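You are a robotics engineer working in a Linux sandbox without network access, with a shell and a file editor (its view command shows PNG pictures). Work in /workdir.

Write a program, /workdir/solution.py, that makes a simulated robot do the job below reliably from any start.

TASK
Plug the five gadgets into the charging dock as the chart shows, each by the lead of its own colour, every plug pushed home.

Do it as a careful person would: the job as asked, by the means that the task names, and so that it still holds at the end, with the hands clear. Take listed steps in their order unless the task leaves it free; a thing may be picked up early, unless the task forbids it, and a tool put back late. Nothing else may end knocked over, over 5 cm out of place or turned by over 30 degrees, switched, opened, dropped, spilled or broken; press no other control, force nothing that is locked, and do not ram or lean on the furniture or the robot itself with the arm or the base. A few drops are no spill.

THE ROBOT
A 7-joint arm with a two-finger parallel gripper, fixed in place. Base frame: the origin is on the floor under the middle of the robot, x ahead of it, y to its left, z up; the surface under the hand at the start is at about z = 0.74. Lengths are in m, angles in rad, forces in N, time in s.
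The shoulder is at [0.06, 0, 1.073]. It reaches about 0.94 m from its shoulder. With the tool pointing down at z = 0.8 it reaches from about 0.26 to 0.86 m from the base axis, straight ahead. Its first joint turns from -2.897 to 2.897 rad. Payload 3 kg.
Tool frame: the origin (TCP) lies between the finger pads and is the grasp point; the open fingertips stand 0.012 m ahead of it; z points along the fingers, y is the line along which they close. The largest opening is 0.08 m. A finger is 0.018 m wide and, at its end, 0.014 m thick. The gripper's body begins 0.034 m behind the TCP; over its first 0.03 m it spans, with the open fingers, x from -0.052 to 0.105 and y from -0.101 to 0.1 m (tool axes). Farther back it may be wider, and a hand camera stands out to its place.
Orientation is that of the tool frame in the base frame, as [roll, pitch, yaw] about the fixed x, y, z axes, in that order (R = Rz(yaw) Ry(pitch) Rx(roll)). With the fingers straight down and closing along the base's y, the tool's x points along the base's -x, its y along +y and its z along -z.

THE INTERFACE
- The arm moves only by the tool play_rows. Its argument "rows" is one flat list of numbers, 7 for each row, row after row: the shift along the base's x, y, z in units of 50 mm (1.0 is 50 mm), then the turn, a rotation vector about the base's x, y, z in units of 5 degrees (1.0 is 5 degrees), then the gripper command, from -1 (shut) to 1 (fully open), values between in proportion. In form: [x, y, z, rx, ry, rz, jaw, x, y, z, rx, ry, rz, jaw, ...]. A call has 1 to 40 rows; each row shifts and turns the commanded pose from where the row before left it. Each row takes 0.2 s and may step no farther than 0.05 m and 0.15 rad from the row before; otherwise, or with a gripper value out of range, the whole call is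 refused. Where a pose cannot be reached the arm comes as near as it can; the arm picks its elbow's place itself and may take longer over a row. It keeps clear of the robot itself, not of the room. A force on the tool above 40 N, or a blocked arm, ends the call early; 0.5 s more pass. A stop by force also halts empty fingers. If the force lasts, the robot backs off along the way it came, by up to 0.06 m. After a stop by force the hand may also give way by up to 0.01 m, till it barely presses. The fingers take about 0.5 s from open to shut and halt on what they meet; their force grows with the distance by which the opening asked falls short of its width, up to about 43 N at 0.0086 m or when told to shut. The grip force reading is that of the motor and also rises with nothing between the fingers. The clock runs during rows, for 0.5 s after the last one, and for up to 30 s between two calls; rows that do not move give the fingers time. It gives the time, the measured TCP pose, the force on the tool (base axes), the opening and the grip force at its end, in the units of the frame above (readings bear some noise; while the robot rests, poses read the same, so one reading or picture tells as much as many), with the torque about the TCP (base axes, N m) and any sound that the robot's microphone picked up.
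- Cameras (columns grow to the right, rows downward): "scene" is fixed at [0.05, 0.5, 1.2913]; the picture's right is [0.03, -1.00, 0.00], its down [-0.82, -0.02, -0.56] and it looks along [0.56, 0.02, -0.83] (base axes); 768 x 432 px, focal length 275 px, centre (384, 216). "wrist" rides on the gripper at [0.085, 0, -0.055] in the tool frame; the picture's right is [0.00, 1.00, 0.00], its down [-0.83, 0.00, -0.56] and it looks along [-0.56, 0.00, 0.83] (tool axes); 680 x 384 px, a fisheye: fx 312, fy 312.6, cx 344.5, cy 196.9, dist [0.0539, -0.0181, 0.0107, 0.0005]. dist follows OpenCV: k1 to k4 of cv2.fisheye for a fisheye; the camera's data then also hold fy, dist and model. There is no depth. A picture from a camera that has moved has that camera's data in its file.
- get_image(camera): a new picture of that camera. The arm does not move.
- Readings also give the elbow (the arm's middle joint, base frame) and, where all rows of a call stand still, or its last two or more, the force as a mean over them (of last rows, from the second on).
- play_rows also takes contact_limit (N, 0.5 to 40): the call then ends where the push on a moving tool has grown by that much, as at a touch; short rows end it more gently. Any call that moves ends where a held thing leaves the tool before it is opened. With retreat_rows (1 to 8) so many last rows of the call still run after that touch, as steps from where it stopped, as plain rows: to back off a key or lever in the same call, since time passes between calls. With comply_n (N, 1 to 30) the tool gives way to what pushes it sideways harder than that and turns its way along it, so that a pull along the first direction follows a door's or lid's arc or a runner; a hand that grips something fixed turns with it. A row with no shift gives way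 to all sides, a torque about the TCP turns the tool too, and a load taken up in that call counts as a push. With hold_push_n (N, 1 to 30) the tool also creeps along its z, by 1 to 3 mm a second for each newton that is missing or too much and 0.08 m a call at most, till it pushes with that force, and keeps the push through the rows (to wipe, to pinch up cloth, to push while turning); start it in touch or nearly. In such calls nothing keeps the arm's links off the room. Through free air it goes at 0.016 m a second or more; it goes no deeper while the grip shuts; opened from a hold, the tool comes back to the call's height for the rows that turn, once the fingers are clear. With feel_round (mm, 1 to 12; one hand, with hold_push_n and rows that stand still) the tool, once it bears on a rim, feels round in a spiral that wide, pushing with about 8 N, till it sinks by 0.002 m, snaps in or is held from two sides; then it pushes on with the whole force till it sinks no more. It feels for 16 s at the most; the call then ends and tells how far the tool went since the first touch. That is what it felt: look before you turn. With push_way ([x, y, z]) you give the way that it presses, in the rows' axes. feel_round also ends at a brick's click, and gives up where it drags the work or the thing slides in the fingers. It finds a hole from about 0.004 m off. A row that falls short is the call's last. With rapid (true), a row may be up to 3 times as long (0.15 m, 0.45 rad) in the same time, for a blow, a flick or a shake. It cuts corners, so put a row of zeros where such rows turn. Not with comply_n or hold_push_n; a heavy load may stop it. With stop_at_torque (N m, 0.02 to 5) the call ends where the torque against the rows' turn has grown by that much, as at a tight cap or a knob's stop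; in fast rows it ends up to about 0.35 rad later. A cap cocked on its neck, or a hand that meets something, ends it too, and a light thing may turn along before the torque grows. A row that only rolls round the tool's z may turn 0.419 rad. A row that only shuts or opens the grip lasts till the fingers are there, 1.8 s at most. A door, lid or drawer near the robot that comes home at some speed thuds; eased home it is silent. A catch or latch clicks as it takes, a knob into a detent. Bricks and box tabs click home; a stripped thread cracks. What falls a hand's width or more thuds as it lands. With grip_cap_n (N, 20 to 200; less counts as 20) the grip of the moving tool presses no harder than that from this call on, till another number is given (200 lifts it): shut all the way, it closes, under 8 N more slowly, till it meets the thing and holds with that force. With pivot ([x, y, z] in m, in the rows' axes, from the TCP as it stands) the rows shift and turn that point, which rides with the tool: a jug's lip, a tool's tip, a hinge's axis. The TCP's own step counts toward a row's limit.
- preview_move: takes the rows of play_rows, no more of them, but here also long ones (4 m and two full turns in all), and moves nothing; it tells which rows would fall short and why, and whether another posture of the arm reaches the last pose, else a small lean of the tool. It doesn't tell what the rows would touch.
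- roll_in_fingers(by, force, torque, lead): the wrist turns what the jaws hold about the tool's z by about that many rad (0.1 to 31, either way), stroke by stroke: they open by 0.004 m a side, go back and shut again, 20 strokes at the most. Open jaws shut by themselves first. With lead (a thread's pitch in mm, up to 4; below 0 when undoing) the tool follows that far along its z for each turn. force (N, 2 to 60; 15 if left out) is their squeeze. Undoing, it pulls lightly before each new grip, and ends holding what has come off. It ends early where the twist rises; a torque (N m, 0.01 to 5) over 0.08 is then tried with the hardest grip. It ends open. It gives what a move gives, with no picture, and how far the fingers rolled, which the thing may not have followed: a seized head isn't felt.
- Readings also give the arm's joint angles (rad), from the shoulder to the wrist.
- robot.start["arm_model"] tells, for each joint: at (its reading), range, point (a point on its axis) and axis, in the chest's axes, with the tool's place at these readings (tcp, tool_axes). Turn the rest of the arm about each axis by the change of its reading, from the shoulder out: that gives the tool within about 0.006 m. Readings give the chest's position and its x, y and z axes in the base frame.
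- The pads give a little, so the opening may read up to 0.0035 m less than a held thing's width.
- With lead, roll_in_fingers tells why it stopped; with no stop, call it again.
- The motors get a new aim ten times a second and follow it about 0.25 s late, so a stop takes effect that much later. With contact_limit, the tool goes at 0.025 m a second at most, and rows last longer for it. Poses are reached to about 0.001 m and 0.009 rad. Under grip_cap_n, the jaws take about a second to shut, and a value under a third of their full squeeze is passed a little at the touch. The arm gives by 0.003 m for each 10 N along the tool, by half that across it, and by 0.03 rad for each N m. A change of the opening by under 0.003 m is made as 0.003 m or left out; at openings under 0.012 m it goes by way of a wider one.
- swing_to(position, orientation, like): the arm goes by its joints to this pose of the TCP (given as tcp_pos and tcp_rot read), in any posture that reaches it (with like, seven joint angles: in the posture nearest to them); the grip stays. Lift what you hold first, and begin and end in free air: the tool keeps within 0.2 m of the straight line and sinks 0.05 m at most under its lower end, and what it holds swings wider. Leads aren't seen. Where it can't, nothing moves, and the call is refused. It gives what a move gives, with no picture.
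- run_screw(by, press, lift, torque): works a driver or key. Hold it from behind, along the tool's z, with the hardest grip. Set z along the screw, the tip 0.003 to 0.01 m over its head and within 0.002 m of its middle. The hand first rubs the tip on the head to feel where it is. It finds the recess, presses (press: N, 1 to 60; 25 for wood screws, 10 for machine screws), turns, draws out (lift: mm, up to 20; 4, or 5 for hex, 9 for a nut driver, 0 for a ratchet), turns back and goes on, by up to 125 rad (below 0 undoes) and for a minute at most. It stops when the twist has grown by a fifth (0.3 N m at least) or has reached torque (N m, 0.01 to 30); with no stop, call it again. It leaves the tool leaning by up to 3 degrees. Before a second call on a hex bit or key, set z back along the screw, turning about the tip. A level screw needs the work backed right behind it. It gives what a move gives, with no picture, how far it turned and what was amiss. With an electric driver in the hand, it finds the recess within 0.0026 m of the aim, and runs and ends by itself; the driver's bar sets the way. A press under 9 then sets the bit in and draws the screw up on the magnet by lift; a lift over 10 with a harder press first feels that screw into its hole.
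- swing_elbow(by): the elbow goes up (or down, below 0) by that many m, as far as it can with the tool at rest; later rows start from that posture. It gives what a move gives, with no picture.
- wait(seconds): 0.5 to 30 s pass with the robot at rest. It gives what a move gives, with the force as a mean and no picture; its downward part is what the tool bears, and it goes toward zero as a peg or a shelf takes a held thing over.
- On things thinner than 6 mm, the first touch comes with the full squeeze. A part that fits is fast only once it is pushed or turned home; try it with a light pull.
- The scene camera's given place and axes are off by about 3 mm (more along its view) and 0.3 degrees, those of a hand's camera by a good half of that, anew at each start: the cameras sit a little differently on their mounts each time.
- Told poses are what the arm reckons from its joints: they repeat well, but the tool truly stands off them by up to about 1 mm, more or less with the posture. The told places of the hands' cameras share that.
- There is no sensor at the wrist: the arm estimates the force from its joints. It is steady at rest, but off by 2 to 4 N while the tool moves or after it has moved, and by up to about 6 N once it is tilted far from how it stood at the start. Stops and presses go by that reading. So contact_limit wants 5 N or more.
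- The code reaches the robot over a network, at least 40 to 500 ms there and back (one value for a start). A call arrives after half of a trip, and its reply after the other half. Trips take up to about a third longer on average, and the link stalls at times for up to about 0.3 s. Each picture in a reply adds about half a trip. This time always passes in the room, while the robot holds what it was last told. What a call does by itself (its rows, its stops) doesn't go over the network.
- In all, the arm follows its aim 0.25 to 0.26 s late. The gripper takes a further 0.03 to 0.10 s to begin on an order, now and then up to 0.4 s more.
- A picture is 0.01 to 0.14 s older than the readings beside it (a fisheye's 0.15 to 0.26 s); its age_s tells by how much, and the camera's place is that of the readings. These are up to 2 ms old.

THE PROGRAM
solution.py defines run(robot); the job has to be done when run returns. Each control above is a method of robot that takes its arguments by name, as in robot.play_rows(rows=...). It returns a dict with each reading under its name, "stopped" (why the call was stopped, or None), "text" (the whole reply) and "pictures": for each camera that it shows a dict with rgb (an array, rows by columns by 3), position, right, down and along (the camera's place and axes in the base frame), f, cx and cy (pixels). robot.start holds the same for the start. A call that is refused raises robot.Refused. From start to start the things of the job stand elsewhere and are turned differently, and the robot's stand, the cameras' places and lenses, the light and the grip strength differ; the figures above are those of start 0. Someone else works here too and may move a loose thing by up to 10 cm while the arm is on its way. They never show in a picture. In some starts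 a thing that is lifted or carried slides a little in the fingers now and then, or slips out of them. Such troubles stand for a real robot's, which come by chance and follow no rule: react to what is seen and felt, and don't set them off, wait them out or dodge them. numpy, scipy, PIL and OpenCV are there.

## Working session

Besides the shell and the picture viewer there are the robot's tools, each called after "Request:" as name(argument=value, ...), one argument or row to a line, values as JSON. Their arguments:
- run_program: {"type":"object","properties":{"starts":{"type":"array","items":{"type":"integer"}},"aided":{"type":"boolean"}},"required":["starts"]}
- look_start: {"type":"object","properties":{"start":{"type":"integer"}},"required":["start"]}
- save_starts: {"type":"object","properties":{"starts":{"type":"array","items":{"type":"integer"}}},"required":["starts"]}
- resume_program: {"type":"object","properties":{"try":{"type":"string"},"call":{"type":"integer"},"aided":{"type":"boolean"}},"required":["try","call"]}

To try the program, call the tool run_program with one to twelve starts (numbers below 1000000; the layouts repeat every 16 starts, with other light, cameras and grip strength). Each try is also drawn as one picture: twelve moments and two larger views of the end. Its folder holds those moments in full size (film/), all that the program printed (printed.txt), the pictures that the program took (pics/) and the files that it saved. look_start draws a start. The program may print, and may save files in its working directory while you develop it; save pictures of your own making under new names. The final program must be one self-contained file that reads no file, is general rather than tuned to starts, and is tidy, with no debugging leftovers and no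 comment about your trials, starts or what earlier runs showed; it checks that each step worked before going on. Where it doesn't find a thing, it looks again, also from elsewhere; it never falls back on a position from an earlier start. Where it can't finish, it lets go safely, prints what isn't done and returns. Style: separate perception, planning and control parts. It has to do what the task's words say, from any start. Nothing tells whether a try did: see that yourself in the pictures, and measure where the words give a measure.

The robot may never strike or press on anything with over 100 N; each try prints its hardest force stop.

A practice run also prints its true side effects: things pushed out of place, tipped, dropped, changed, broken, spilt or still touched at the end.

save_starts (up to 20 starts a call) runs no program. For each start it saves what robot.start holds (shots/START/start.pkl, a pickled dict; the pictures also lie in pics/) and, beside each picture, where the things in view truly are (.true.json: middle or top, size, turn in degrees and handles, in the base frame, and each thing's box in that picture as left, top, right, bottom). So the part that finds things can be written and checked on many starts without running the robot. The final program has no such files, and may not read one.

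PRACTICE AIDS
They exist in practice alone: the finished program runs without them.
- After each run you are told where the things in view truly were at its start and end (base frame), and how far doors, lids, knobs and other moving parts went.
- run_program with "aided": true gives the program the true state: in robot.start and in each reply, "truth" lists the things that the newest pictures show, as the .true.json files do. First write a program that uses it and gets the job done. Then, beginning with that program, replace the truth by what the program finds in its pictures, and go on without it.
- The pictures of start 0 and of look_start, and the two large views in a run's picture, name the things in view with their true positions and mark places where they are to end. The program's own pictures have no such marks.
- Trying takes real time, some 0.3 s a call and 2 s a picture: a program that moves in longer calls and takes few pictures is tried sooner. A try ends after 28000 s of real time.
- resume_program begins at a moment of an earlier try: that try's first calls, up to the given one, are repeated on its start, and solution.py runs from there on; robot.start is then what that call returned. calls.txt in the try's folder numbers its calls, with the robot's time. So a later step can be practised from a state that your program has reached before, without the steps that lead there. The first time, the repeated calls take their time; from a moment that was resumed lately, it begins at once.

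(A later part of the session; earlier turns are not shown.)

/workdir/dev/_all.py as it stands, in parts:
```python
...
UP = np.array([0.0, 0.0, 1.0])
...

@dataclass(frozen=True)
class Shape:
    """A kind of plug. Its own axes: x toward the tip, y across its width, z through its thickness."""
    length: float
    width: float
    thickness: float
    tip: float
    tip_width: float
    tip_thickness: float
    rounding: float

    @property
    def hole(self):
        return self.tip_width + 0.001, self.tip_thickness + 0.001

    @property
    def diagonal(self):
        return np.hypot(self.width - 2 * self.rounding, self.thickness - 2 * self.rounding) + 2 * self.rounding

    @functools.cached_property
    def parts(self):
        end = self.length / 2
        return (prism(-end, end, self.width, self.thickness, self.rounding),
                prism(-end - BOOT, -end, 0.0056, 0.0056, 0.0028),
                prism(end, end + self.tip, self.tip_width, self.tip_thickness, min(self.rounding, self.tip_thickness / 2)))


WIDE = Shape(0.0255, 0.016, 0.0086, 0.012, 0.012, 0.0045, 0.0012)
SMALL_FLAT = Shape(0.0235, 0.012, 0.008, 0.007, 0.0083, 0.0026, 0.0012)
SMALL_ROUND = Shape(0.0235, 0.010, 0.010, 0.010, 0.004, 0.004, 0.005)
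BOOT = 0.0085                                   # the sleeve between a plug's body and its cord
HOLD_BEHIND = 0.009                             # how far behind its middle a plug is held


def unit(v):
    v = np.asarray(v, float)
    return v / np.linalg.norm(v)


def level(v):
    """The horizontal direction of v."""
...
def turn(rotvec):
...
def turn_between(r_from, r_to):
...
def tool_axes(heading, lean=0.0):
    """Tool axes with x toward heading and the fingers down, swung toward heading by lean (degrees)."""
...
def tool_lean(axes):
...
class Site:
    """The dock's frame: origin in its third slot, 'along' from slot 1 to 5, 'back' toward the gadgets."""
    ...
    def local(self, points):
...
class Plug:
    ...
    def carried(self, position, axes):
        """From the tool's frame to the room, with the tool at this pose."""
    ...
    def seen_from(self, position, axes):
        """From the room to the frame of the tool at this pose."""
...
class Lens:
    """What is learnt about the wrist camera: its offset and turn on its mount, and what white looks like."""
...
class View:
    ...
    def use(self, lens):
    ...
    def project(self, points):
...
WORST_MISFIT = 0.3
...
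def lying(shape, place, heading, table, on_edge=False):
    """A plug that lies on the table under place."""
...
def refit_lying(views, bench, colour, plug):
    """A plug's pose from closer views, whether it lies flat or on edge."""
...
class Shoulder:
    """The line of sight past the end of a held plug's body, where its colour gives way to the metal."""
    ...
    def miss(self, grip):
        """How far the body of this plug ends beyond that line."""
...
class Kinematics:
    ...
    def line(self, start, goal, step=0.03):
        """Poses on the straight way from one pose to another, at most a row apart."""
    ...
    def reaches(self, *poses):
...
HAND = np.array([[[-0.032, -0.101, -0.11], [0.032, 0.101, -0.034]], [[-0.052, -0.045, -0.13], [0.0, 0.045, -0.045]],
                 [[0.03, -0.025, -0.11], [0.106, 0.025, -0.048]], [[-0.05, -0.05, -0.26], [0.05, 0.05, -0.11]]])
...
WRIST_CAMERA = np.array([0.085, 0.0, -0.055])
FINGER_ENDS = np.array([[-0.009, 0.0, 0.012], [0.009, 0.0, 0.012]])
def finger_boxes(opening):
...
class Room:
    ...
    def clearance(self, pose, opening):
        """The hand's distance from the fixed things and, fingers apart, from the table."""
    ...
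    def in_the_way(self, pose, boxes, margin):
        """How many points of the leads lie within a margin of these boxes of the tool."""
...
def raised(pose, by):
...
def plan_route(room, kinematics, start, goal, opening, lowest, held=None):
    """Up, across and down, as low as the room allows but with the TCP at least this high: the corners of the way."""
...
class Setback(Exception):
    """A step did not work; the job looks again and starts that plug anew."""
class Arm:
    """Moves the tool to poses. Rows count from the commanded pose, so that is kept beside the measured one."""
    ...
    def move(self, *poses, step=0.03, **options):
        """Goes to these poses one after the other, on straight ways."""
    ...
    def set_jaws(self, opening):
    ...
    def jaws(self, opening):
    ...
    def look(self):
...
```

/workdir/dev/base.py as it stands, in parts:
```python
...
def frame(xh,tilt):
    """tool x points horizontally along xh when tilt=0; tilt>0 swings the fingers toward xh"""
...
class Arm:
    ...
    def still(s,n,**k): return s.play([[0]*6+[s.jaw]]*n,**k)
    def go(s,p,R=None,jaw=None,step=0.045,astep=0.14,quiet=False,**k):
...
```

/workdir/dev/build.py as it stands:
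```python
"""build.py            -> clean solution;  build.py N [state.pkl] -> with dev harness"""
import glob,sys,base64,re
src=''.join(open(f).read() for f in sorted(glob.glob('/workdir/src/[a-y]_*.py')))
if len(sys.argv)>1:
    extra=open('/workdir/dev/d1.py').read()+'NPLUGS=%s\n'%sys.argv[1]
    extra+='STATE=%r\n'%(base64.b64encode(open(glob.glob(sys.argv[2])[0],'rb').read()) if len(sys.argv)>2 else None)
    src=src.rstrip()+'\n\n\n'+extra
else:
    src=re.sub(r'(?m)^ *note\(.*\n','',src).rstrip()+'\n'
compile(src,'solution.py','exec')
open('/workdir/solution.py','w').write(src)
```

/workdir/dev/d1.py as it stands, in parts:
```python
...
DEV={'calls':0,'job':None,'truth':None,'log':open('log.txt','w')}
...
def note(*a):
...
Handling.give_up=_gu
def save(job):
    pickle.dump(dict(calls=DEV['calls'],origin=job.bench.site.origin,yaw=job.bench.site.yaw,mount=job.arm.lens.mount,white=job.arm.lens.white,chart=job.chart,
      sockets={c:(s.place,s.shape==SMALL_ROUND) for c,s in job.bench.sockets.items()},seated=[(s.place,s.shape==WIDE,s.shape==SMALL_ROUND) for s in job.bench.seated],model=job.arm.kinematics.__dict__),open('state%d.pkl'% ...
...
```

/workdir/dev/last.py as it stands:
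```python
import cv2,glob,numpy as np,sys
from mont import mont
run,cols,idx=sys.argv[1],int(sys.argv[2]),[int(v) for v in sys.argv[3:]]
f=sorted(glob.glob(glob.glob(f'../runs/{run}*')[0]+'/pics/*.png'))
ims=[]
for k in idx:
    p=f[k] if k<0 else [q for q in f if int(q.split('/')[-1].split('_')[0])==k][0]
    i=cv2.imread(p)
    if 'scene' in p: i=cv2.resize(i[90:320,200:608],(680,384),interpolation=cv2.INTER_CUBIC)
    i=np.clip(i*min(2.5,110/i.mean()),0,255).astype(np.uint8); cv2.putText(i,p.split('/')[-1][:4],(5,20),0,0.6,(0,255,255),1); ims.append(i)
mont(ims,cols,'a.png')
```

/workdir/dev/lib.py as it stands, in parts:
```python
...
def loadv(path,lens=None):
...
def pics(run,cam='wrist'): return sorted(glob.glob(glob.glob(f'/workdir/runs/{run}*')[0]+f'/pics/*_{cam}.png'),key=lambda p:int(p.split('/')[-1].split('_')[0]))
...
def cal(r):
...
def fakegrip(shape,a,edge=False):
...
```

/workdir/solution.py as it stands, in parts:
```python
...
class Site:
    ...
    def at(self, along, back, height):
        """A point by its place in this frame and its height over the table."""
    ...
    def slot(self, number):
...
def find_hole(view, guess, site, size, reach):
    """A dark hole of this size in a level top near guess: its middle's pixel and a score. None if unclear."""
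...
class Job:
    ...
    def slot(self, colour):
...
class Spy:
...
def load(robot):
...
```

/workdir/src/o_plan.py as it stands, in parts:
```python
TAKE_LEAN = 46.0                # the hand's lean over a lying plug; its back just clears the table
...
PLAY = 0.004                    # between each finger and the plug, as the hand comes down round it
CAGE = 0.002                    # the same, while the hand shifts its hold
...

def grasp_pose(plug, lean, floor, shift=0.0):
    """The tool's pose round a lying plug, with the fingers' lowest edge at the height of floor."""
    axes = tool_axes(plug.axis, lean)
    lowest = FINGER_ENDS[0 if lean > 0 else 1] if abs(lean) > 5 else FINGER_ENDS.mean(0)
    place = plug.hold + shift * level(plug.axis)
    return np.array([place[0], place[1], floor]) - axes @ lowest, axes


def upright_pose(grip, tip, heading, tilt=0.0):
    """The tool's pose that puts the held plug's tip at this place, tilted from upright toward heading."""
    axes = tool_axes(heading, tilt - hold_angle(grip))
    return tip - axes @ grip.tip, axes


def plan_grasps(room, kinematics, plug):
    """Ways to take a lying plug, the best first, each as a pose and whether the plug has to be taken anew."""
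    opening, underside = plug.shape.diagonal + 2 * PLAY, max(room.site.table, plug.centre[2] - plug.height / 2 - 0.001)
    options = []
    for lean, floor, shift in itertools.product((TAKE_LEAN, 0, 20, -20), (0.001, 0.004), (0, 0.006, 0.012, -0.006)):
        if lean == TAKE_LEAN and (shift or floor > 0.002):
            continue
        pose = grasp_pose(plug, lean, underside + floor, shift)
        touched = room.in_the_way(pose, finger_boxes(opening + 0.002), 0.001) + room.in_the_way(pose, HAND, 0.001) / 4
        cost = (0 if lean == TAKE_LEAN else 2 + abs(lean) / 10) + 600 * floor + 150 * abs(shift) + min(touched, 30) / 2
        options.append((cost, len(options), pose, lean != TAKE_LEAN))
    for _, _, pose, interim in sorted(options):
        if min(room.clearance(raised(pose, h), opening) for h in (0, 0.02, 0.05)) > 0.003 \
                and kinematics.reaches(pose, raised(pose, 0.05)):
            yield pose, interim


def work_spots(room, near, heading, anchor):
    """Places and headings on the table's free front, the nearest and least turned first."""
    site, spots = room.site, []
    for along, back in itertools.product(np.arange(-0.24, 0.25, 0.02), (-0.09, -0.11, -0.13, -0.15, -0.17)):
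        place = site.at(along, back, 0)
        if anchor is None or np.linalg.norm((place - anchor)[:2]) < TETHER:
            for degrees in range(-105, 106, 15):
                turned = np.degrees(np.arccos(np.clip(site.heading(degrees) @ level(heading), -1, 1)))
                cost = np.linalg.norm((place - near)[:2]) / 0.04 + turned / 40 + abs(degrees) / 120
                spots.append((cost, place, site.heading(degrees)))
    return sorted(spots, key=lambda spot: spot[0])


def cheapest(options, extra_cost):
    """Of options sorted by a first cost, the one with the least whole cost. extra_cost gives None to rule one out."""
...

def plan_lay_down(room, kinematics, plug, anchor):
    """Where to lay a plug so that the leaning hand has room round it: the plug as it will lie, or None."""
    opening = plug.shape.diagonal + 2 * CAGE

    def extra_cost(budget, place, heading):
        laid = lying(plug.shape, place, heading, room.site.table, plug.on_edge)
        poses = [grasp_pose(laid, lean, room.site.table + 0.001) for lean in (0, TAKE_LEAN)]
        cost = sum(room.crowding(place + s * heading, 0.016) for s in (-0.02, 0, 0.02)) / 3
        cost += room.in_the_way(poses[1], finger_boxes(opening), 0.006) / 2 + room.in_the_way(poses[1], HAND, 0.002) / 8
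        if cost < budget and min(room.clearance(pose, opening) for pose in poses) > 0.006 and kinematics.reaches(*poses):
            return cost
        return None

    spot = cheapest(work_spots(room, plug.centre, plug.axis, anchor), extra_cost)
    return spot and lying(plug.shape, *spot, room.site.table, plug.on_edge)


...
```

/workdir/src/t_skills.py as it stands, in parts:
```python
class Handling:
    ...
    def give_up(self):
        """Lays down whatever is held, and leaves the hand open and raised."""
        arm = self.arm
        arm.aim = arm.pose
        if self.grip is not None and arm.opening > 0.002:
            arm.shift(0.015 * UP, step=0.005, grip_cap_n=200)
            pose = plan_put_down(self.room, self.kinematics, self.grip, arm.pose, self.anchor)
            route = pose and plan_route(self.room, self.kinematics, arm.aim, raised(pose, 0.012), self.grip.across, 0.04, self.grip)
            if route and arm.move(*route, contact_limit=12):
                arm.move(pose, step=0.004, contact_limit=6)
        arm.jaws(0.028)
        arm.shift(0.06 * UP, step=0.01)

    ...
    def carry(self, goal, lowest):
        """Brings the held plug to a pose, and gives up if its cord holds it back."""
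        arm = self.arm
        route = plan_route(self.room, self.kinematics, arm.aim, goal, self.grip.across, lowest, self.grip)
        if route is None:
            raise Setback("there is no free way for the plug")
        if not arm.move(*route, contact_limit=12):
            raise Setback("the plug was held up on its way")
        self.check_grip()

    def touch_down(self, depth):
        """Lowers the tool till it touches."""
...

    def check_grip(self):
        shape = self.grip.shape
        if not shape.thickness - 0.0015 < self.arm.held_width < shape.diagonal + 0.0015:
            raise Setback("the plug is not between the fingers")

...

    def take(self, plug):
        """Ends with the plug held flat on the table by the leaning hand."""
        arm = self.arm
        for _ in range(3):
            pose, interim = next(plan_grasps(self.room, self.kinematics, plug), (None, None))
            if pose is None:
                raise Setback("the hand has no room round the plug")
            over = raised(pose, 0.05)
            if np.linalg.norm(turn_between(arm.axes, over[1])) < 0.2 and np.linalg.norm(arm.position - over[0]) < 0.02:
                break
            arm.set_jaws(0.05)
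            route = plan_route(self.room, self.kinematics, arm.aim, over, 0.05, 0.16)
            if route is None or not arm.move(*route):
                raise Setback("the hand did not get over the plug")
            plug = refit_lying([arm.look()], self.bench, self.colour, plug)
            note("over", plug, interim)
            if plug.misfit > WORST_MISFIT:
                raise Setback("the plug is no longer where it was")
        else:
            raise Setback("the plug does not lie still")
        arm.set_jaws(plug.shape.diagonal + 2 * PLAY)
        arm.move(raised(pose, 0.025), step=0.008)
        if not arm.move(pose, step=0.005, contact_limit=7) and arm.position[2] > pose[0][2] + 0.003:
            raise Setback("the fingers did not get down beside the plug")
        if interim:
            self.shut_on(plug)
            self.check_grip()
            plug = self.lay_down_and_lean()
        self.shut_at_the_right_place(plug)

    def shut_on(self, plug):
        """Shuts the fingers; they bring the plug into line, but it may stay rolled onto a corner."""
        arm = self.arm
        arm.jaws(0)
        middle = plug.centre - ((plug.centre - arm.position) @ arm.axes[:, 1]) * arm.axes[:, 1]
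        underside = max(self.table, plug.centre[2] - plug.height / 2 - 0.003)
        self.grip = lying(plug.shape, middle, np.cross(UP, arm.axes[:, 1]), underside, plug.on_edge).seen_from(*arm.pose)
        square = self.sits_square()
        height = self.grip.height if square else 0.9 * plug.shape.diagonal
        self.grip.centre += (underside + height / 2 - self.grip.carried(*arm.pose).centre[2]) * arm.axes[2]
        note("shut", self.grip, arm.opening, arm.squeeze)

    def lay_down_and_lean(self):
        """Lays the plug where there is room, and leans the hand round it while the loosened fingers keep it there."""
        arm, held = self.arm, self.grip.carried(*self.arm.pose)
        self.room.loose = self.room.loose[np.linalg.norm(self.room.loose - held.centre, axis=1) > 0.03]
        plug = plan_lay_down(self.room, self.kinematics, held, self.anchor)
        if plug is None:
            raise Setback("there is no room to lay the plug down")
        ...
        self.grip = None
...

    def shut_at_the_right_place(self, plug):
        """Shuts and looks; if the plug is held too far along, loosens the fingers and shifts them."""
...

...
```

View /workdir/dev/a.png

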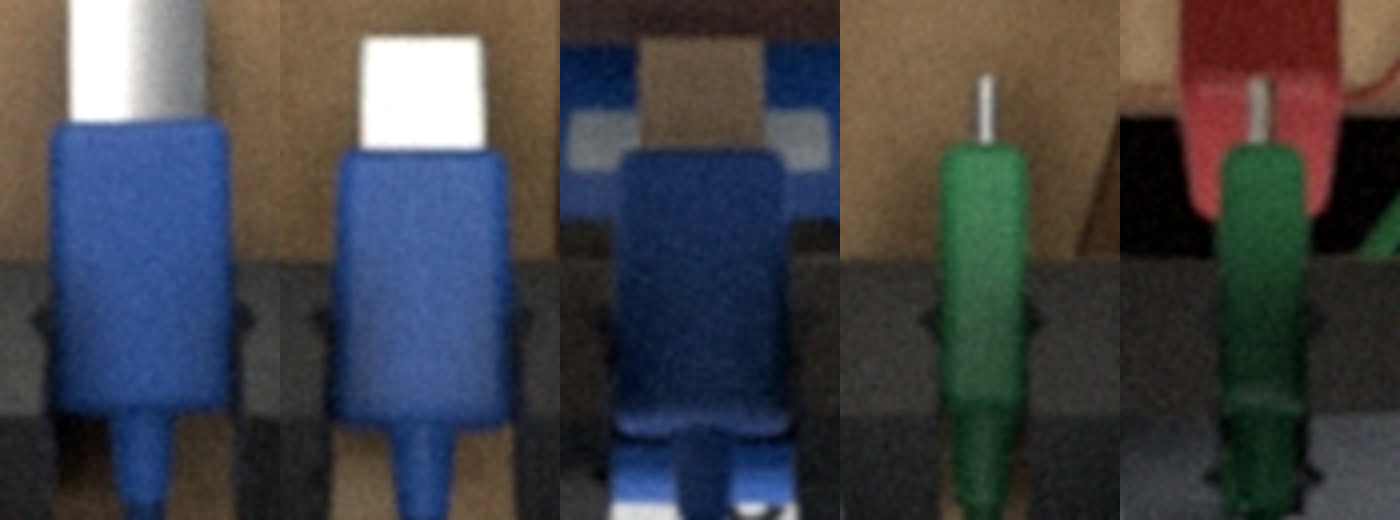

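```bash
cd /workdir/dev; cat > t9.py <<'EOF'
from lib import *
site,lens=cal('030*'); P=pics('030')
def pose(v):
    A=np.array([[0,1,0],[-0.83,0,-0.56],[-0.56,0,0.83]]); u,_,vt=np.linalg.svd(A); A=u@vt
    R=v.told_axes.T@A
    return v.told_place-R@WRIST_CAMERA,R
for n,c,sh,a,h in (('199','blue',WIDE,22.8,(-8.3,.6,8.6)),('203','blue',WIDE,22.8,(-8.3,.6,8.6)),('146','green',SMALL_FLAT,25.6,(-6.8,.7,8.3)),('150','green',SMALL_FLAT,25.6,(-6.8,.7,8.3))):
    v=loadv([p for p in P if n in p.split('/')[-1]][0],lens)
    g=fakegrip(sh,a,sh!=WIDE); g.centre=np.array(h)/1000+HOLD_BEHIND*g.axis
    s=Shoulder(v,pose(v),c,g); print(n,s.ray,s.miss(g)*1000, v.project(v.place+pose(v)[1]@s.ray))
    print(v.rgb[246:259,343:347].mean(1).round().astype(int).T)
EOF
python3 t9.py
```

```text
199 [-0.6973  0.0069  0.7168] -0.8968647648314422 [346.1768 252.1906]
[[229 231 229 227 217 186 122  61  53  61  63  62  62]
 [235 234 236 234 225 194 136  83  79  87  91  90  90]
 [240 241 242 242 237 214 166 125 132 144 150 150 150]]
203 [-0.697   0.0069  0.717 ] -0.936404177029996 [346.1763 252.085 ]
[[76 72 71 72 71 58 42 27 20 22 24 22 19]
 [64 63 62 62 64 56 45 36 36 41 42 43 40]
 [55 53 53 54 60 59 60 64 70 78 81 80 76]]
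146 [-0.6937  0.0081  0.7202] -0.7240996058696071 [346.535  250.6112]
[[114 114 116 113  90  60  46  51  58  58  57  58  57]
 [114 114 117 120 106  92  90 104 111 114 112 110 108]
 [112 112 116 115  95  70  60  72  79  80  78  78  76]]
150 [-0.6937  0.0081  0.7202] -0.7166705311743189 [346.5352 250.6318]
[[111 114 116 109  85  56  40  36  35  35  36  34  37]
 [102 104 106 107  92  77  72  77  79  78  80  81  81]
 [ 99 102 103  98  80  57  46  49  50  50  52  50  52]]
```

```bash
cd /workdir; python3 - <<'EOF'
p='/workdir/dev/d1.py'; s=open(p).read()
s=s.replace("def save(job):","""_lk=Arm.look
def _look(s):
    v=_lk(s)
    if DEV.get('h') and DEV['h'].grip is not None: note('   cam',np.round((v.told_place-s.position)@s.axes*1000,2).tolist(),np.round(v.told_axes[2]@s.axes,4).tolist())
    return v
Arm.look=_look
def save(job):""")
open(p,'w').write(s)

p='/workdir/src/o_plan.py'; s=open(p).read()
a=s.index('def grasp_pose'); b=s.index('def upright_pose')
s=s[:a]+'''def fingers_at(place, heading, lean, floor):
    """The tool's pose with the fingers' lowest edge over a place, at the height of floor."""
    axes = tool_axes(heading, lean)
    lowest = FINGER_ENDS[0 if lean > 0 else 1] if abs(lean) > 5 else FINGER_ENDS.mean(0)
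    return np.array([place[0], place[1], floor]) - axes @ lowest, axes


'''+s[b:]
a=s.index('def plan_grasps'); b=s.index('def work_spots')
s=s[:a]+'''@dataclass
class Grasp:
    """A way to take a lying plug. Unless it is final, the plug is only moved by it and then taken anew."""
    pose: tuple
    opening: float
    final: bool


def plan_grasp(room, kinematics, plug):
    """The best way to take a lying plug, or None."""
    underside = max(room.site.table, plug.centre[2] - plug.height / 2 - 0.001)
    options = [(0, TAKE_LEAN, 0, 0.001, 0)]
    for lean, twist, floor, shift in itertools.product((0, 20, -20), (0, 20, -20, 35, -35, 180, 160, -160, 145, -145),
                                                       (0.001, 0.004), (0, 0.006, 0.012)):
        askew = min(abs(twist), 180 - abs(twist))
        cost = 2 + abs(lean) / 10 + 600 * floor + 150 * abs(shift - (askew > 0) * 0.006) + askew / 10 + 3 * (abs(twist) > 90)
        options.append((cost, lean, twist, floor, shift))

    def grasp(lean, twist, floor, shift):
        heading, askew = turn(np.radians(twist) * UP) @ plug.axis, np.radians(twist)
        opening = plug.shape.diagonal / abs(np.cos(askew)) + 0.018 * abs(np.tan(askew)) + 2 * PLAY
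        return Grasp(fingers_at(plug.hold + shift * plug.axis, heading, lean, underside + floor), opening, lean == TAKE_LEAN)

    def extra_cost(budget, *option):
        way = grasp(*option)
        cost = min(30, room.in_the_way(way.pose, finger_boxes(way.opening + 0.002), 0.001) + room.in_the_way(way.pose, HAND, 0.001) / 4) / 2
        if cost < budget and min(room.clearance(raised(way.pose, h), way.opening) for h in (0, 0.02, 0.05)) > 0.003 \\
                and kinematics.reaches(way.pose, raised(way.pose, 0.05)):
            return cost
        return None

    best = cheapest(sorted(options), extra_cost)
    return best and grasp(*best)


def plan_rake(room, kinematics, plug):
    """How the shut fingers can draw a plug out into the open: their first and last pose, or None."""
    underside = max(room.site.table, plug.centre[2] - plug.height / 2 - 0.001)
    for behind, degrees, lean in itertools.product((0.014, 0.0), (0, 25, -25, 50, -50), (-20, -10, 0)):
        heading = room.site.heading(degrees)
        floor = underside + (0.0035 if behind else plug.height - 0.002)
        first = fingers_at(plug.centre - behind * heading, heading, lean, floor)
        last = (first[0] + max(0.05, room.site.local(plug.centre)[1] + 0.135) * heading, first[1])
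        way = [raised(first, 0.04), first] + kinematics.line(first, last, 0.015)
        if min(room.clearance(pose, 0) for pose in way) > 0.002 and kinematics.reaches(first, last):
            return first, last
    return None


'''+s[b:]
s=s.replace("poses = [grasp_pose(laid, lean, room.site.table + 0.001) for lean in (0, TAKE_LEAN)]","poses = [fingers_at(laid.hold, heading, lean, room.site.table + 0.001) for lean in (0, TAKE_LEAN)]\n        poses.append(holding_pose(grip, laid))")
s=s.replace('''def plan_lay_down(room, kinematics, plug, anchor):
    """Where to lay a plug so that the leaning hand has room round it: the plug as it will lie, or None."""
    opening = plug.shape.diagonal + 2 * CAGE
''','''def plan_lay_down(room, kinematics, grip, pose, anchor):
    """Where to lay a held plug so that the leaning hand has room round it: the plug as it will lie, or None."""
    plug, opening = grip.carried(*pose), grip.shape.diagonal + 2 * CAGE
''')
s=s.replace('''def upright_pose(''','''def holding_pose(grip, plug):
    """The tool's pose that puts the held plug where this one is."""
    axes = plug.axes @ grip.axes.T
    return plug.centre - axes @ grip.centre, axes


def upright_pose(''')
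open(p,'w').write(s)

p='/workdir/src/t_skills.py'; s=open(p).read()
a=s.index('    def take(self'); b=s.index('    def shut_on')
s=s[:a]+'''    def take(self, plug):
        """Ends with the plug held flat on the table by the leaning hand."""
        arm = self.arm
        grasp, plug = self.get_over(plug)
        arm.set_jaws(grasp.opening)
        arm.move(raised(grasp.pose, 0.025), step=0.008)
        if not arm.move(grasp.pose, step=0.005, contact_limit=7) and arm.position[2] > grasp.pose[0][2] + 0.003:
            raise Setback("the fingers did not get down beside the plug")
        if not grasp.final:
            self.shut_on(plug)
            if arm.opening < 0.003:
                raise Setback("the fingers missed the plug")
            plug = self.lay_down_and_lean()
        self.shut_at_the_right_place(plug)

    def go_over(self, pose, opening):
        self.arm.set_jaws(opening)
        route = plan_route(self.room, self.kinematics, self.arm.aim, raised(pose, 0.05), opening, 0.16)
        if route is None or not self.arm.move(*route):
            raise Setback("the hand did not get over the plug")

    def get_over(self, plug):
        """Brings the hand over the plug and looks at it from there: the way to take it, and the plug."""
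        arm = self.arm
        for _ in range(4):
            grasp = plan_grasp(self.room, self.kinematics, plug)
            if grasp is None:
                self.rake(plug)
                raise Setback("the plug had to be drawn out into the open first")
            over = raised(grasp.pose, 0.05)
            if np.linalg.norm(turn_between(arm.axes, over[1])) < 0.45 and np.linalg.norm(arm.position - over[0]) < 0.025:
                return grasp, plug
            self.go_over(grasp.pose, 0.05)
            plug = refit_lying([arm.look()], self.bench, self.colour, plug)
            note("over", plug, grasp.final, tool_lean(arm.axes), grasp.opening)
            if plug.misfit > WORST_MISFIT:
                raise Setback("the plug is no longer where it was")
        raise Setback("the plug does not lie still")

    def rake(self, plug):
        arm, way = self.arm, plan_rake(self.room, self.kinematics, plug)
        if way is None:
            raise Setback("the hand has no room round the plug")
        self.go_over(way[0], 0)
        arm.move(way[0], step=0.005, contact_limit=5)
        note("rake", arm.position - way[0][0])
        arm.shift(way[1][0] - way[0][0], step=0.005, contact_limit=15)

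'''+s[b:]
s=s.replace('''        self.grip = lying(plug.shape, middle, np.cross(UP, arm.axes[:, 1]), underside, plug.on_edge).seen_from(*arm.pose)
''','''        heading = arm.axes[:, 0] * np.sign(level(arm.axes[:, 0]) @ plug.axis)
        self.grip = lying(plug.shape, middle, heading, underside, plug.on_edge).seen_from(*arm.pose)
''')
a=s.index('        plug = plan_lay_down('); b=s.index('    def shut_at_the_right')
s=s[:a]+'''        plug = plan_lay_down(self.room, self.kinematics, self.grip, arm.pose, self.anchor)
        if plug is None:
            raise Setback("there is no room to lay the plug down")
        down, in_line = holding_pose(self.grip, plug), self.fits_the_opening()
        self.carry(raised(down, 0.012), 0.04)
        arm.move(down, step=0.004, contact_limit=6)
        if not in_line or plug.axis @ arm.axes[:, 0] < 0:
            self.grip = None
            raise Setback("the plug had to be moved into the open first")
        arm.jaws(plug.shape.diagonal + 2 * CAGE)
        self.grip = None
        leans = np.linspace(tool_lean(arm.axes), TAKE_LEAN, 12)
        if not arm.move(*[fingers_at(plug.hold, plug.axis, lean, self.table + 0.002) for lean in leans], step=0.003):
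            raise Setback("the hand could not lean round the plug")
        arm.shift(-0.001 * UP)
        return plug

'''+s[b:]
s=s.replace('''            raise Setback("the plug was held up on its way")
        self.check_grip()
''','''            raise Setback("the plug was held up on its way")
        if arm.opening < 0.003:
            raise Setback("the plug slipped out of the fingers")
''')
s=s.replace('''    def check_grip(self):
        shape = self.grip.shape
        if not shape.thickness - 0.0015 < self.arm.held_width < shape.diagonal + 0.0015:
''','''    def fits_the_opening(self):
        return self.grip.shape.thickness - 0.0015 < self.arm.held_width < self.grip.shape.diagonal + 0.0015

    def check_grip(self):
        if not self.fits_the_opening():
''')
s=s.replace('''        arm.jaws(0.028)
''','''        arm.jaws(max(0.028, arm.opening + 0.006) if arm.opening > 0.002 else 0)
''')
open(p,'w').write(s)
EOF
ls runs/030*/*.pkl; grep -n grasp_pose src/*
```

```text
runs/030_start0/cal.pkl
runs/030_start0/state141.pkl
runs/030_start0/state199.pkl
runs/030_start0/state210.pkl
runs/030_start0/state220.pkl
runs/030_start0/state63.pkl
```

```bash
cd /workdir/dev; sed -i 's/fails<2/fails<3/' d1.py; python3 build.py 10 '../runs/030*/state199.pkl'
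```

```text
(no output)
```

Request:
resume_program(
  try="030_start0",
  call=199,
  aided=true,
)

```text
start 0: the program ran to its end; ended at 615 s after 181 calls; force stops 0; side effects: none; picture: runs/031_start0/film.png
truly, at the start (base frame, m): red lead middle [0.278, 0.75, 0.742]; wide red plug middle [0.317, 0.641, 0.744], turned 37.0 degrees; small red plug middle [0.354, 0.662, 0.745], turned -69.0 degrees; green lead middle [0.581, 0.187, 0.742]; wide green plug middle [0.497, 0.266, 0.744], turned -110.0 degrees; small green plug middle [0.532, 0.29, 0.744], turned 124.0 degrees; blue lead middle [0.259, 0.536, 0.743]; wide blue plug middle [0.318, 0.437, 0.744], turned 20.0 degrees; small blue plug middle [0.348, 0.467, 0.744], turned -56.0 degrees; pink lead middle [0.187, 0.64, 0.742]; wide pink plug middle [0.267, 0.556, 0.744], turned -26.0 degrees; small pink plug middle [0.291, 0.591, 0.744], turned -36.0 degrees; yellow lead middle [0.561, 0.315, 0.742]; wide yellow plug middle [0.45, 0.351, 0.744], turned 142.0 degrees; small yellow plug middle [0.474, 0.385, 0.744], turned 143.0 degrees; music player middle [0.529, 0.557, 0.798], turned -45.0 degrees
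truly, at the end (base frame, m): red lead middle [0.278, 0.75, 0.742]; wide red plug middle [0.317, 0.641, 0.744], turned 37.0 degrees; small red plug middle [0.354, 0.662, 0.745], turned -69.0 degrees; green lead middle [0.431, 0.591, 0.82]; wide green plug middle [0.425, 0.549, 0.785], turned 43.0 degrees; small green plug middle [0.473, 0.613, 0.846], turned -132.0 degrees; blue lead middle [0.475, 0.549, 0.837]; wide blue plug middle [0.473, 0.501, 0.785], turned 46.0 degrees; small blue plug middle [0.529, 0.558, 0.861], turned 45.0 degrees; pink lead middle [0.427, 0.482, 0.766]; wide pink plug middle [0.521, 0.453, 0.785], turned 46.0 degrees; small pink plug middle [0.378, 0.617, 0.744], turned -7.0 degrees; yellow lead middle [0.562, 0.318, 0.742]; wide yellow plug middle [0.449, 0.352, 0.744], turned -131.0 degrees; small yellow plug middle [0.474, 0.385, 0.744], turned 147.0 degrees; pocket torch middle [0.639, 0.447, 0.804], turned -45.0 degrees
SETBACK the hand has no room round the plug
SETBACK the hand has no room round the plug
SETBACK the hand has no room round the plug
seated 5
```

```bash
cd /workdir; cat runs/031*/log.txt | grep -v -e stroked -e "\] push" | cut -c1-150
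```

```text
[207 t336] next blue sE [-31.2 -86.6   5.9] hd61 p-0 m0.05
[210 t345] over sE [-32.3 -85.3   3.6] hd60 p-4 m0.09 False 0.29 28.9mm
[213 t350] shut sE a=89.7 yaw=0.0 hold[-11.4  -0.    7. ] tip[16.3 -0.   7.1] m0.00 7.0mm 42.40
[219 t366] shut sE a=43.8 yaw=0.3 hold[-5.  -0.   8.6] tip[14.2  0.1 28.6] m0.00 7.0mm 43.50
[221 t367]    truth hold~ [ 1.3 -0.6 15. ] tilt 89 lean 46.18 foot [0.74, 0.753]
[221 t367]    cam [85.0, 0.34, -54.85] [-0.5605, 0.0007, 0.8282]
[221 t367] along -1.0mm
[221 t367] grip sE a=43.8 yaw=0.3 hold[-4.3  0.2  9.3] tip[15.   0.4 29.4] m0.00
[223 t374] touch -1.0mm
[235 t388]    truth hold~ [ 0.  -0.6 14.9] tilt 58 lean 23.66 foot [0.746, 0.777]
[235 t388]    cam [85.03, 0.3, -55.0] [-0.5604, 0.0013, 0.8282]
[235 t388] pivoted sE a=35.3 yaw=0.3 hold[-4.6  0.3  7.9] tip[11.4  0.5 30.6] m0.00 7.0mm [ 0.   0.1 -0.4  1.1]
[237 t393] touch -0.5mm
[249 t407]    truth hold~ [-1.1  0.1 14.4] tilt 55 lean 23.89 foot [0.746, 0.778]
[249 t407]    cam [84.88, 1.0, -54.61] [-0.562, 0.0003, 0.8272]
[249 t407] pivoted sE a=30.0 yaw=0.3 hold[-4.7  0.7  7.4] tip[ 9.2  0.8 31.4] m0.00 7.0mm [-0.  -0.2 -0.4  0.3]
[252 t421]    truth hold~ [-1.1 -0.1 14.8] tilt 1 lean -29.79 foot [0.887, 0.926]
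[252 t421]    cam [85.65, -0.32, -54.91] [-0.563, -0.0004, 0.8264]
[252 t421] hover -0.3mm 0.94 [ 1.5  1.  -0.8  1.3  0.2  1.2  1.7]
[254 t424] touch 2.8mm 1.30
[254 t424] grip sE a=32.7 yaw=0.3 hold[-5.2  0.7  8.5] tip[ 9.8  0.8 31.9] m0.00 hole [-2.2  0.2  1.9]
[258 t429] tap [-0. -0.] [0. 0.] 2.7mm 2.40
[265 t437] tap [-0.  -1.2] [ 0.3 -1. ] 2.7mm 1.70
[272 t446] tap [-0.   1.2] [-0.3  0.8] 2.6mm 2.40
[279 t455] tap [0.2 1.6] [0.4 1.9] 2.8mm 1.20
[286 t463] tap [-0.2 -1.4] [-0.5 -1.3] 2.0mm 1.20
[301 t484] next pink W [-186.1 -107.9    4.4] hd99 p0 m0.07
[304 t495] over W [-186.1 -107.5    4.9] hd99 p-1 m0.04 True 46.01 25.3mm
[307 t500] shut W a=43.9 yaw=0.4 hold[-6.4 -0.1  9.3] tip[17.   0.2 33.6] m0.00 14.9mm 43.30
[309 t501]    truth hold~ [ 1.9  0.1 16.8] tilt 90 lean 46.12 foot [0.74, 0.749]
[309 t501]    cam [84.55, 0.23, -54.91] [-0.5631, 0.0023, 0.8264]
[309 t501] along -0.3mm
[309 t501] grip W a=43.9 yaw=0.4 hold[-6.2  0.6  9.5] tip[17.2  0.9 33.8] m0.00
[311 t508] touch -0.2mm
[324 t524]    truth hold~ [-2.3  0.3 18.2] tilt 50 lean 24.06 foot [0.746, 0.782]
[324 t524]    cam [84.18, 0.26, -54.63] [-0.5616, 0.001, 0.8274]
[324 t524] pivoted W a=25.8 yaw=0.4 hold[-7.   0.5  8.1] tip[ 7.7  0.8 38.5] m0.00 14.9mm [ 0.  -0.  -0.3  0.6]
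[327 t538]    truth hold~ [-2.9  0.3 17.7] tilt 1 lean -25.78 foot [0.815, 0.86]
[327 t538]    cam [85.55, 0.14, -54.88] [-0.5613, 0.0012, 0.8276]
[327 t538] hover -0.9mm 0.95 [ 0.8  0.5 -0.   2.2  0.1  0.  -0.1]
[329 t541] touch -0.9mm 0.70
[329 t541] grip W a=26.7 yaw=0.4 hold[-5.6  0.5  7.9] tip[ 9.5  0.8 38.1] m0.00 hole [-0.1  0.3 -0.4]
[333 t546] tap [-0. -0.] [-0.3 -0.1] -0.1mm 5.30
[335 t549] tap [-0.   1.2] [-0.1  1. ] 2.0mm 2.30
[350 t567] next pink s [-149.3   14.5    4. ] hd-142 p0 m0.09
[350 t567] SETBACK the hand has no room round the plug
[360 t583] next pink s [-148.8   14.3    4.1] hd-143 p0 m0.10
[360 t583] SETBACK the hand has no room round the plug
[370 t599] next pink s [-149.1   14.2    4. ] hd-142 p0 m0.08
[370 t599] SETBACK the hand has no room round the plug
```

```bash
cd /workdir/dev; sed -n '/\[258/,/\[301/p' ../runs/031*/log.txt | cut -c1-90 | awk 'NR<9 || NR>36'; python3 - <<'EOF'
import glob
print([p.split('/')[-1][:5] for p in sorted(glob.glob('../runs/031*/pics/*.png'))])
EOF
```

```text
[258 t429] tap [-0. -0.] [0. 0.] 2.7mm 2.40
[258 t429] push 2.7mm 2.40 False [0. 0. 0.] [-0.8  0.6  3.5]
[259 t430] push 2.7mm 10.30 False [0.4 0.7 0. ] [-0.8 -0.6 11.4]
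[260 t431] push 2.8mm 17.30 False [ 0.1  0.4 -0.1] [-1.1 -2.1 18.4]
[261 t432] push 2.7mm 24.60 False [0.6 1.1 0. ] [-1.4 -2.8 25.7]
[262 t433] push 2.8mm 28.20 False [ 0.4  0.9 -0.1] [-2.  -2.5 29.3]
[263 t434] push 2.8mm 30.00 False [ 0.4  0.9 -0.1] [-2.1 -2.8 31.1]
[265 t437] tap [-0.  -1.2] [ 0.3 -1. ] 2.7mm 1.70
['236_w', '239_w', '242_w', '255_w', '270_w', '285_w', '288_w', '336_w', '340_w', '343_w', '348_w', '364_w', '368_w', '388_w', '392_w', '393_w', '394_s', '399_w', '402_w', '403_w', '404_s', '409_w', '412_w', '413_w', '414_s', '419_w', '422_w']
```

```bash
cd /workdir/dev; python3 last.py 031 2 288 336 368 388 392 394
```

```text
(no output)
```

View /workdir/dev/a.png

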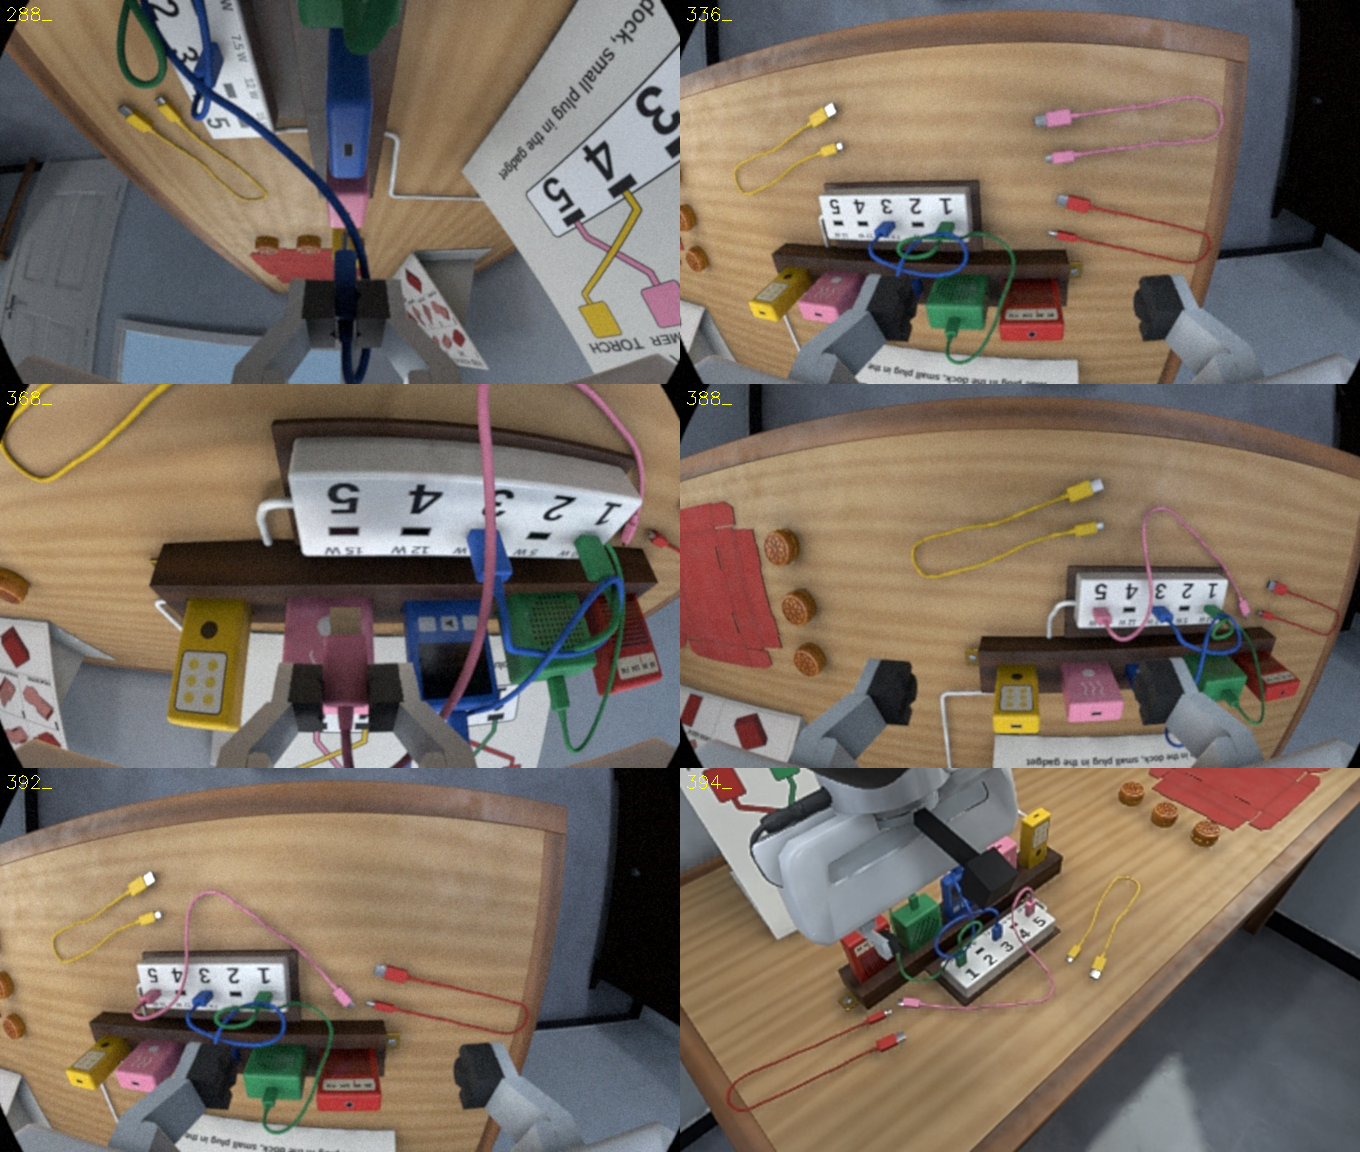

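```bash
cd /workdir/dev; cat > e16.py <<'EOF'
def run(robot):
    a=Arm(robot)
    def rel(tag):
        p=robot.get_image(camera='wrist')['pictures']['wrist']; print(tag,np.round(a.p*1000,1),np.round((np.array(p['position'])-a.p)@a.R*1000,2),np.round(np.array(p['position'])*1000,1))
    for k in range(4):
        a.go(a.cp+[0.01*(k%2),0.0,0.008],frame([-1,-0.3*k,0],10*k-15),quiet=True)
        rel('moved'); a.still(1); rel('rest1'); a.take(robot.wait(seconds=0.5)); rel('wait')
EOF
cat base.py e16.py > ../solution.py
```

```text
(no output)
```

Request:
run_program(
  starts=[0],
  aided=true,
)

```text
start 0: the program ran to its end; ended at 15 s after 24 calls; force stops 0; side effects: none; picture: runs/032_start0/film.png
truly, at the start (base frame, m): red lead middle [0.278, 0.75, 0.742]; wide red plug middle [0.317, 0.641, 0.744], turned 37.0 degrees; small red plug middle [0.354, 0.662, 0.745], turned -69.0 degrees; green lead middle [0.581, 0.187, 0.742]; wide green plug middle [0.497, 0.266, 0.744], turned -110.0 degrees; small green plug middle [0.532, 0.29, 0.744], turned 124.0 degrees; blue lead middle [0.259, 0.536, 0.743]; wide blue plug middle [0.318, 0.437, 0.744], turned 20.0 degrees; small blue plug middle [0.348, 0.467, 0.744], turned -56.0 degrees; pink lead middle [0.187, 0.64, 0.742]; wide pink plug middle [0.267, 0.556, 0.744], turned -26.0 degrees; small pink plug middle [0.291, 0.591, 0.744], turned -36.0 degrees; yellow lead middle [0.561, 0.315, 0.742]; wide yellow plug middle [0.45, 0.351, 0.744], turned 142.0 degrees; small yellow plug middle [0.474, 0.385, 0.744], turned 143.0 degrees; music player middle [0.529, 0.557, 0.798], turned -45.0 degrees
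truly, at the end (base frame, m): red lead middle [0.278, 0.75, 0.742]; wide red plug middle [0.317, 0.641, 0.744], turned 37.0 degrees; small red plug middle [0.354, 0.662, 0.745], turned -69.0 degrees; green lead middle [0.581, 0.187, 0.742]; wide green plug middle [0.497, 0.266, 0.744], turned -110.0 degrees; small green plug middle [0.532, 0.29, 0.744], turned 124.0 degrees; blue lead middle [0.259, 0.536, 0.743]; wide blue plug middle [0.318, 0.437, 0.744], turned 20.0 degrees; small blue plug middle [0.348, 0.467, 0.744], turned -56.0 degrees; pink lead middle [0.187, 0.64, 0.742]; wide pink plug middle [0.267, 0.556, 0.744], turned -26.0 degrees; small pink plug middle [0.291, 0.591, 0.744], turned -36.0 degrees; yellow lead middle [0.561, 0.315, 0.742]; wide yellow plug middle [0.45, 0.351, 0.744], turned 142.0 degrees; small yellow plug middle [0.474, 0.385, 0.744], turned 143.0 degrees; hand warmer middle [0.584, 0.502, 0.797], turned -45.0 degrees
moved [ 402.1  389.3 1032.5] [ 85.44   0.28 -55.11] [ 305.3  389.9 1063.6]
rest1 [ 402.1  389.2 1032.4] [ 85.32   0.19 -55.18] [ 305.4  389.7 1063.6]
wait [ 402.1  389.2 1032.5] [ 85.35   0.19 -55.09] [ 305.4  389.7 1063.6]
moved [ 412.   390.1 1040.4] [ 85.75   0.16 -54.99] [ 325.8  364.  1088. ]
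rest1 [ 412.1  390.  1040.5] [ 85.56   0.27 -55.15] [ 325.9  364.2 1088.1]
wait [ 412.1  390.  1040.5] [ 85.56   0.27 -55.15] [ 325.9  364.2 1088.1]
moved [ 411.6  389.1 1048.8] [ 85.28   0.38 -54.58] [ 342.7  347.9 1110.5]
rest1 [ 411.5  389.3 1048.9] [ 85.44   0.32 -54.46] [ 342.4  348.1 1110.5]
wait [ 411.5  389.3 1048.9] [ 85.44   0.32 -54.46] [ 342.4  348.1 1110.5]
moved [ 421.8  389.7 1057. ] [ 85.27   0.33 -54.41] [ 370.8  344.1 1131.5]
rest1 [ 421.8  389.6 1056.8] [ 85.25   0.16 -54.62] [ 370.8  344.1 1131.5]
wait [ 421.8  389.6 1056.8] [ 85.25   0.16 -54.62] [ 370.8  344.1 1131.5]
```

```bash
cd /workdir/dev; python3 build.py 0 '../runs/026*/state18.pkl'; cat >> ../solution.py <<'EOF'
def run(robot):
    job=load(Spy(robot)); arm=job.arm; s=job.bench.site; rng=np.random.default_rng(0); out=[]
    arm.move((s.at(0,-0.02,0.2),tool_axes(s.heading(0),-10)))
    for k in range(12):
        arm.move((s.at(0,-0.02,0.085)+rng.uniform(-.008,.008,3),tool_axes(s.heading(0),-10+rng.uniform(-3,3))))
        v=arm.look(); out.append((arm.pose,arm.aim,v.told_place,v.told_axes,[(j,h[0]) for j in range(1,6) if (h:=find_hole(v,s.slot(j),s,WIDE.hole,0.003))]))
    pickle.dump((out,s.origin,s.yaw,arm.lens.mount),open('o.pkl','wb'))
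EOF
```

```text
(no output)
```

Request:
resume_program(
  try="026_start0",
  call=18,
)

```text
start 0: the program ran to its end; ended at 56 s after 38 calls; force stops 0; side effects: none; picture: runs/033_start0/film.png
truly, at the start (base frame, m): red lead middle [0.278, 0.75, 0.742]; wide red plug middle [0.317, 0.641, 0.744], turned 37.0 degrees; small red plug middle [0.354, 0.662, 0.745], turned -69.0 degrees; green lead middle [0.581, 0.187, 0.742]; wide green plug middle [0.497, 0.266, 0.744], turned -110.0 degrees; small green plug middle [0.532, 0.29, 0.744], turned 124.0 degrees; blue lead middle [0.259, 0.536, 0.743]; wide blue plug middle [0.318, 0.437, 0.744], turned 20.0 degrees; small blue plug middle [0.348, 0.467, 0.744], turned -56.0 degrees; pink lead middle [0.187, 0.64, 0.742]; wide pink plug middle [0.267, 0.556, 0.744], turned -26.0 degrees; small pink plug middle [0.291, 0.591, 0.744], turned -36.0 degrees; yellow lead middle [0.561, 0.315, 0.742]; wide yellow plug middle [0.45, 0.351, 0.744], turned 142.0 degrees; small yellow plug middle [0.474, 0.385, 0.744], turned 143.0 degrees; music player middle [0.529, 0.557, 0.798], turned -45.0 degrees
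truly, at the end (base frame, m): red lead middle [0.278, 0.75, 0.742]; wide red plug middle [0.317, 0.641, 0.744], turned 37.0 degrees; small red plug middle [0.354, 0.662, 0.745], turned -69.0 degrees; green lead middle [0.581, 0.187, 0.742]; wide green plug middle [0.497, 0.266, 0.744], turned -110.0 degrees; small green plug middle [0.532, 0.29, 0.744], turned 124.0 degrees; blue lead middle [0.259, 0.536, 0.743]; wide blue plug middle [0.318, 0.437, 0.744], turned 20.0 degrees; small blue plug middle [0.348, 0.467, 0.744], turned -56.0 degrees; pink lead middle [0.187, 0.64, 0.742]; wide pink plug middle [0.267, 0.556, 0.744], turned -26.0 degrees; small pink plug middle [0.291, 0.591, 0.744], turned -36.0 degrees; yellow lead middle [0.561, 0.315, 0.742]; wide yellow plug middle [0.45, 0.351, 0.744], turned 142.0 degrees; small yellow plug middle [0.474, 0.385, 0.744], turned 143.0 degrees; music player middle [0.529, 0.557, 0.798], turned -45.0 degrees
```

```bash
cd /workdir/dev; cat > t11.py <<'EOF'
from lib import *
out,o,y,m=pickle.load(open(glob.glob('../runs/033*/o.pkl')[0],'rb')); v=loadv(pics('033')[-1])
mp=np.mean([(p-P[0])@P[1] for P,A,p,ax,h in out],0); M=np.mean([ax@P[1] for P,A,p,ax,h in out],0); u,_,vt=np.linalg.svd(M); M=u@vt
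print(mp,M, np.std([(p-P[0])@P[1] for P,A,p,ax,h in out],0)*1000)
for mode in ('told','tcp','aim'):
    def err(x):
        s=Site(x[:3],x[3]); e=[]
        for P,A,p,ax,h in out:
            Q=P if mode=='tcp' else A
            v.told_place,v.told_axes=(p,ax) if mode=='told' else (Q[0]+Q[1]@mp,M@Q[1].T); v.use(Lens(m))
            e.append(np.mean([v.project(s.slot(j))-px for j,px in h],0))
        return np.ravel(e)
    r=least_squares(err,np.r_[o,y],x_scale=0.001); print(mode,r.fun.reshape(-1,2).std(0),(r.x-np.r_[o,y])*1000)
EOF
python3 t11.py
```

```text
[ 0.0854  0.0005 -0.0548] [[ 0.0002  1.      0.0003]
 [-0.8279  0.0003 -0.5609]
 [-0.5609 -0.0001  0.8279]] [0.1658 0.1625 0.1829]
told [0.1943 0.1208] [ 0.7545 -0.3561  0.0847 97.3058]
tcp [0.2499 0.2714] [ -0.3581   0.5446   0.124  -32.2551]
aim [0.4168 0.3704] [ 0.4566 -0.1223 -0.3846 31.0816]
```

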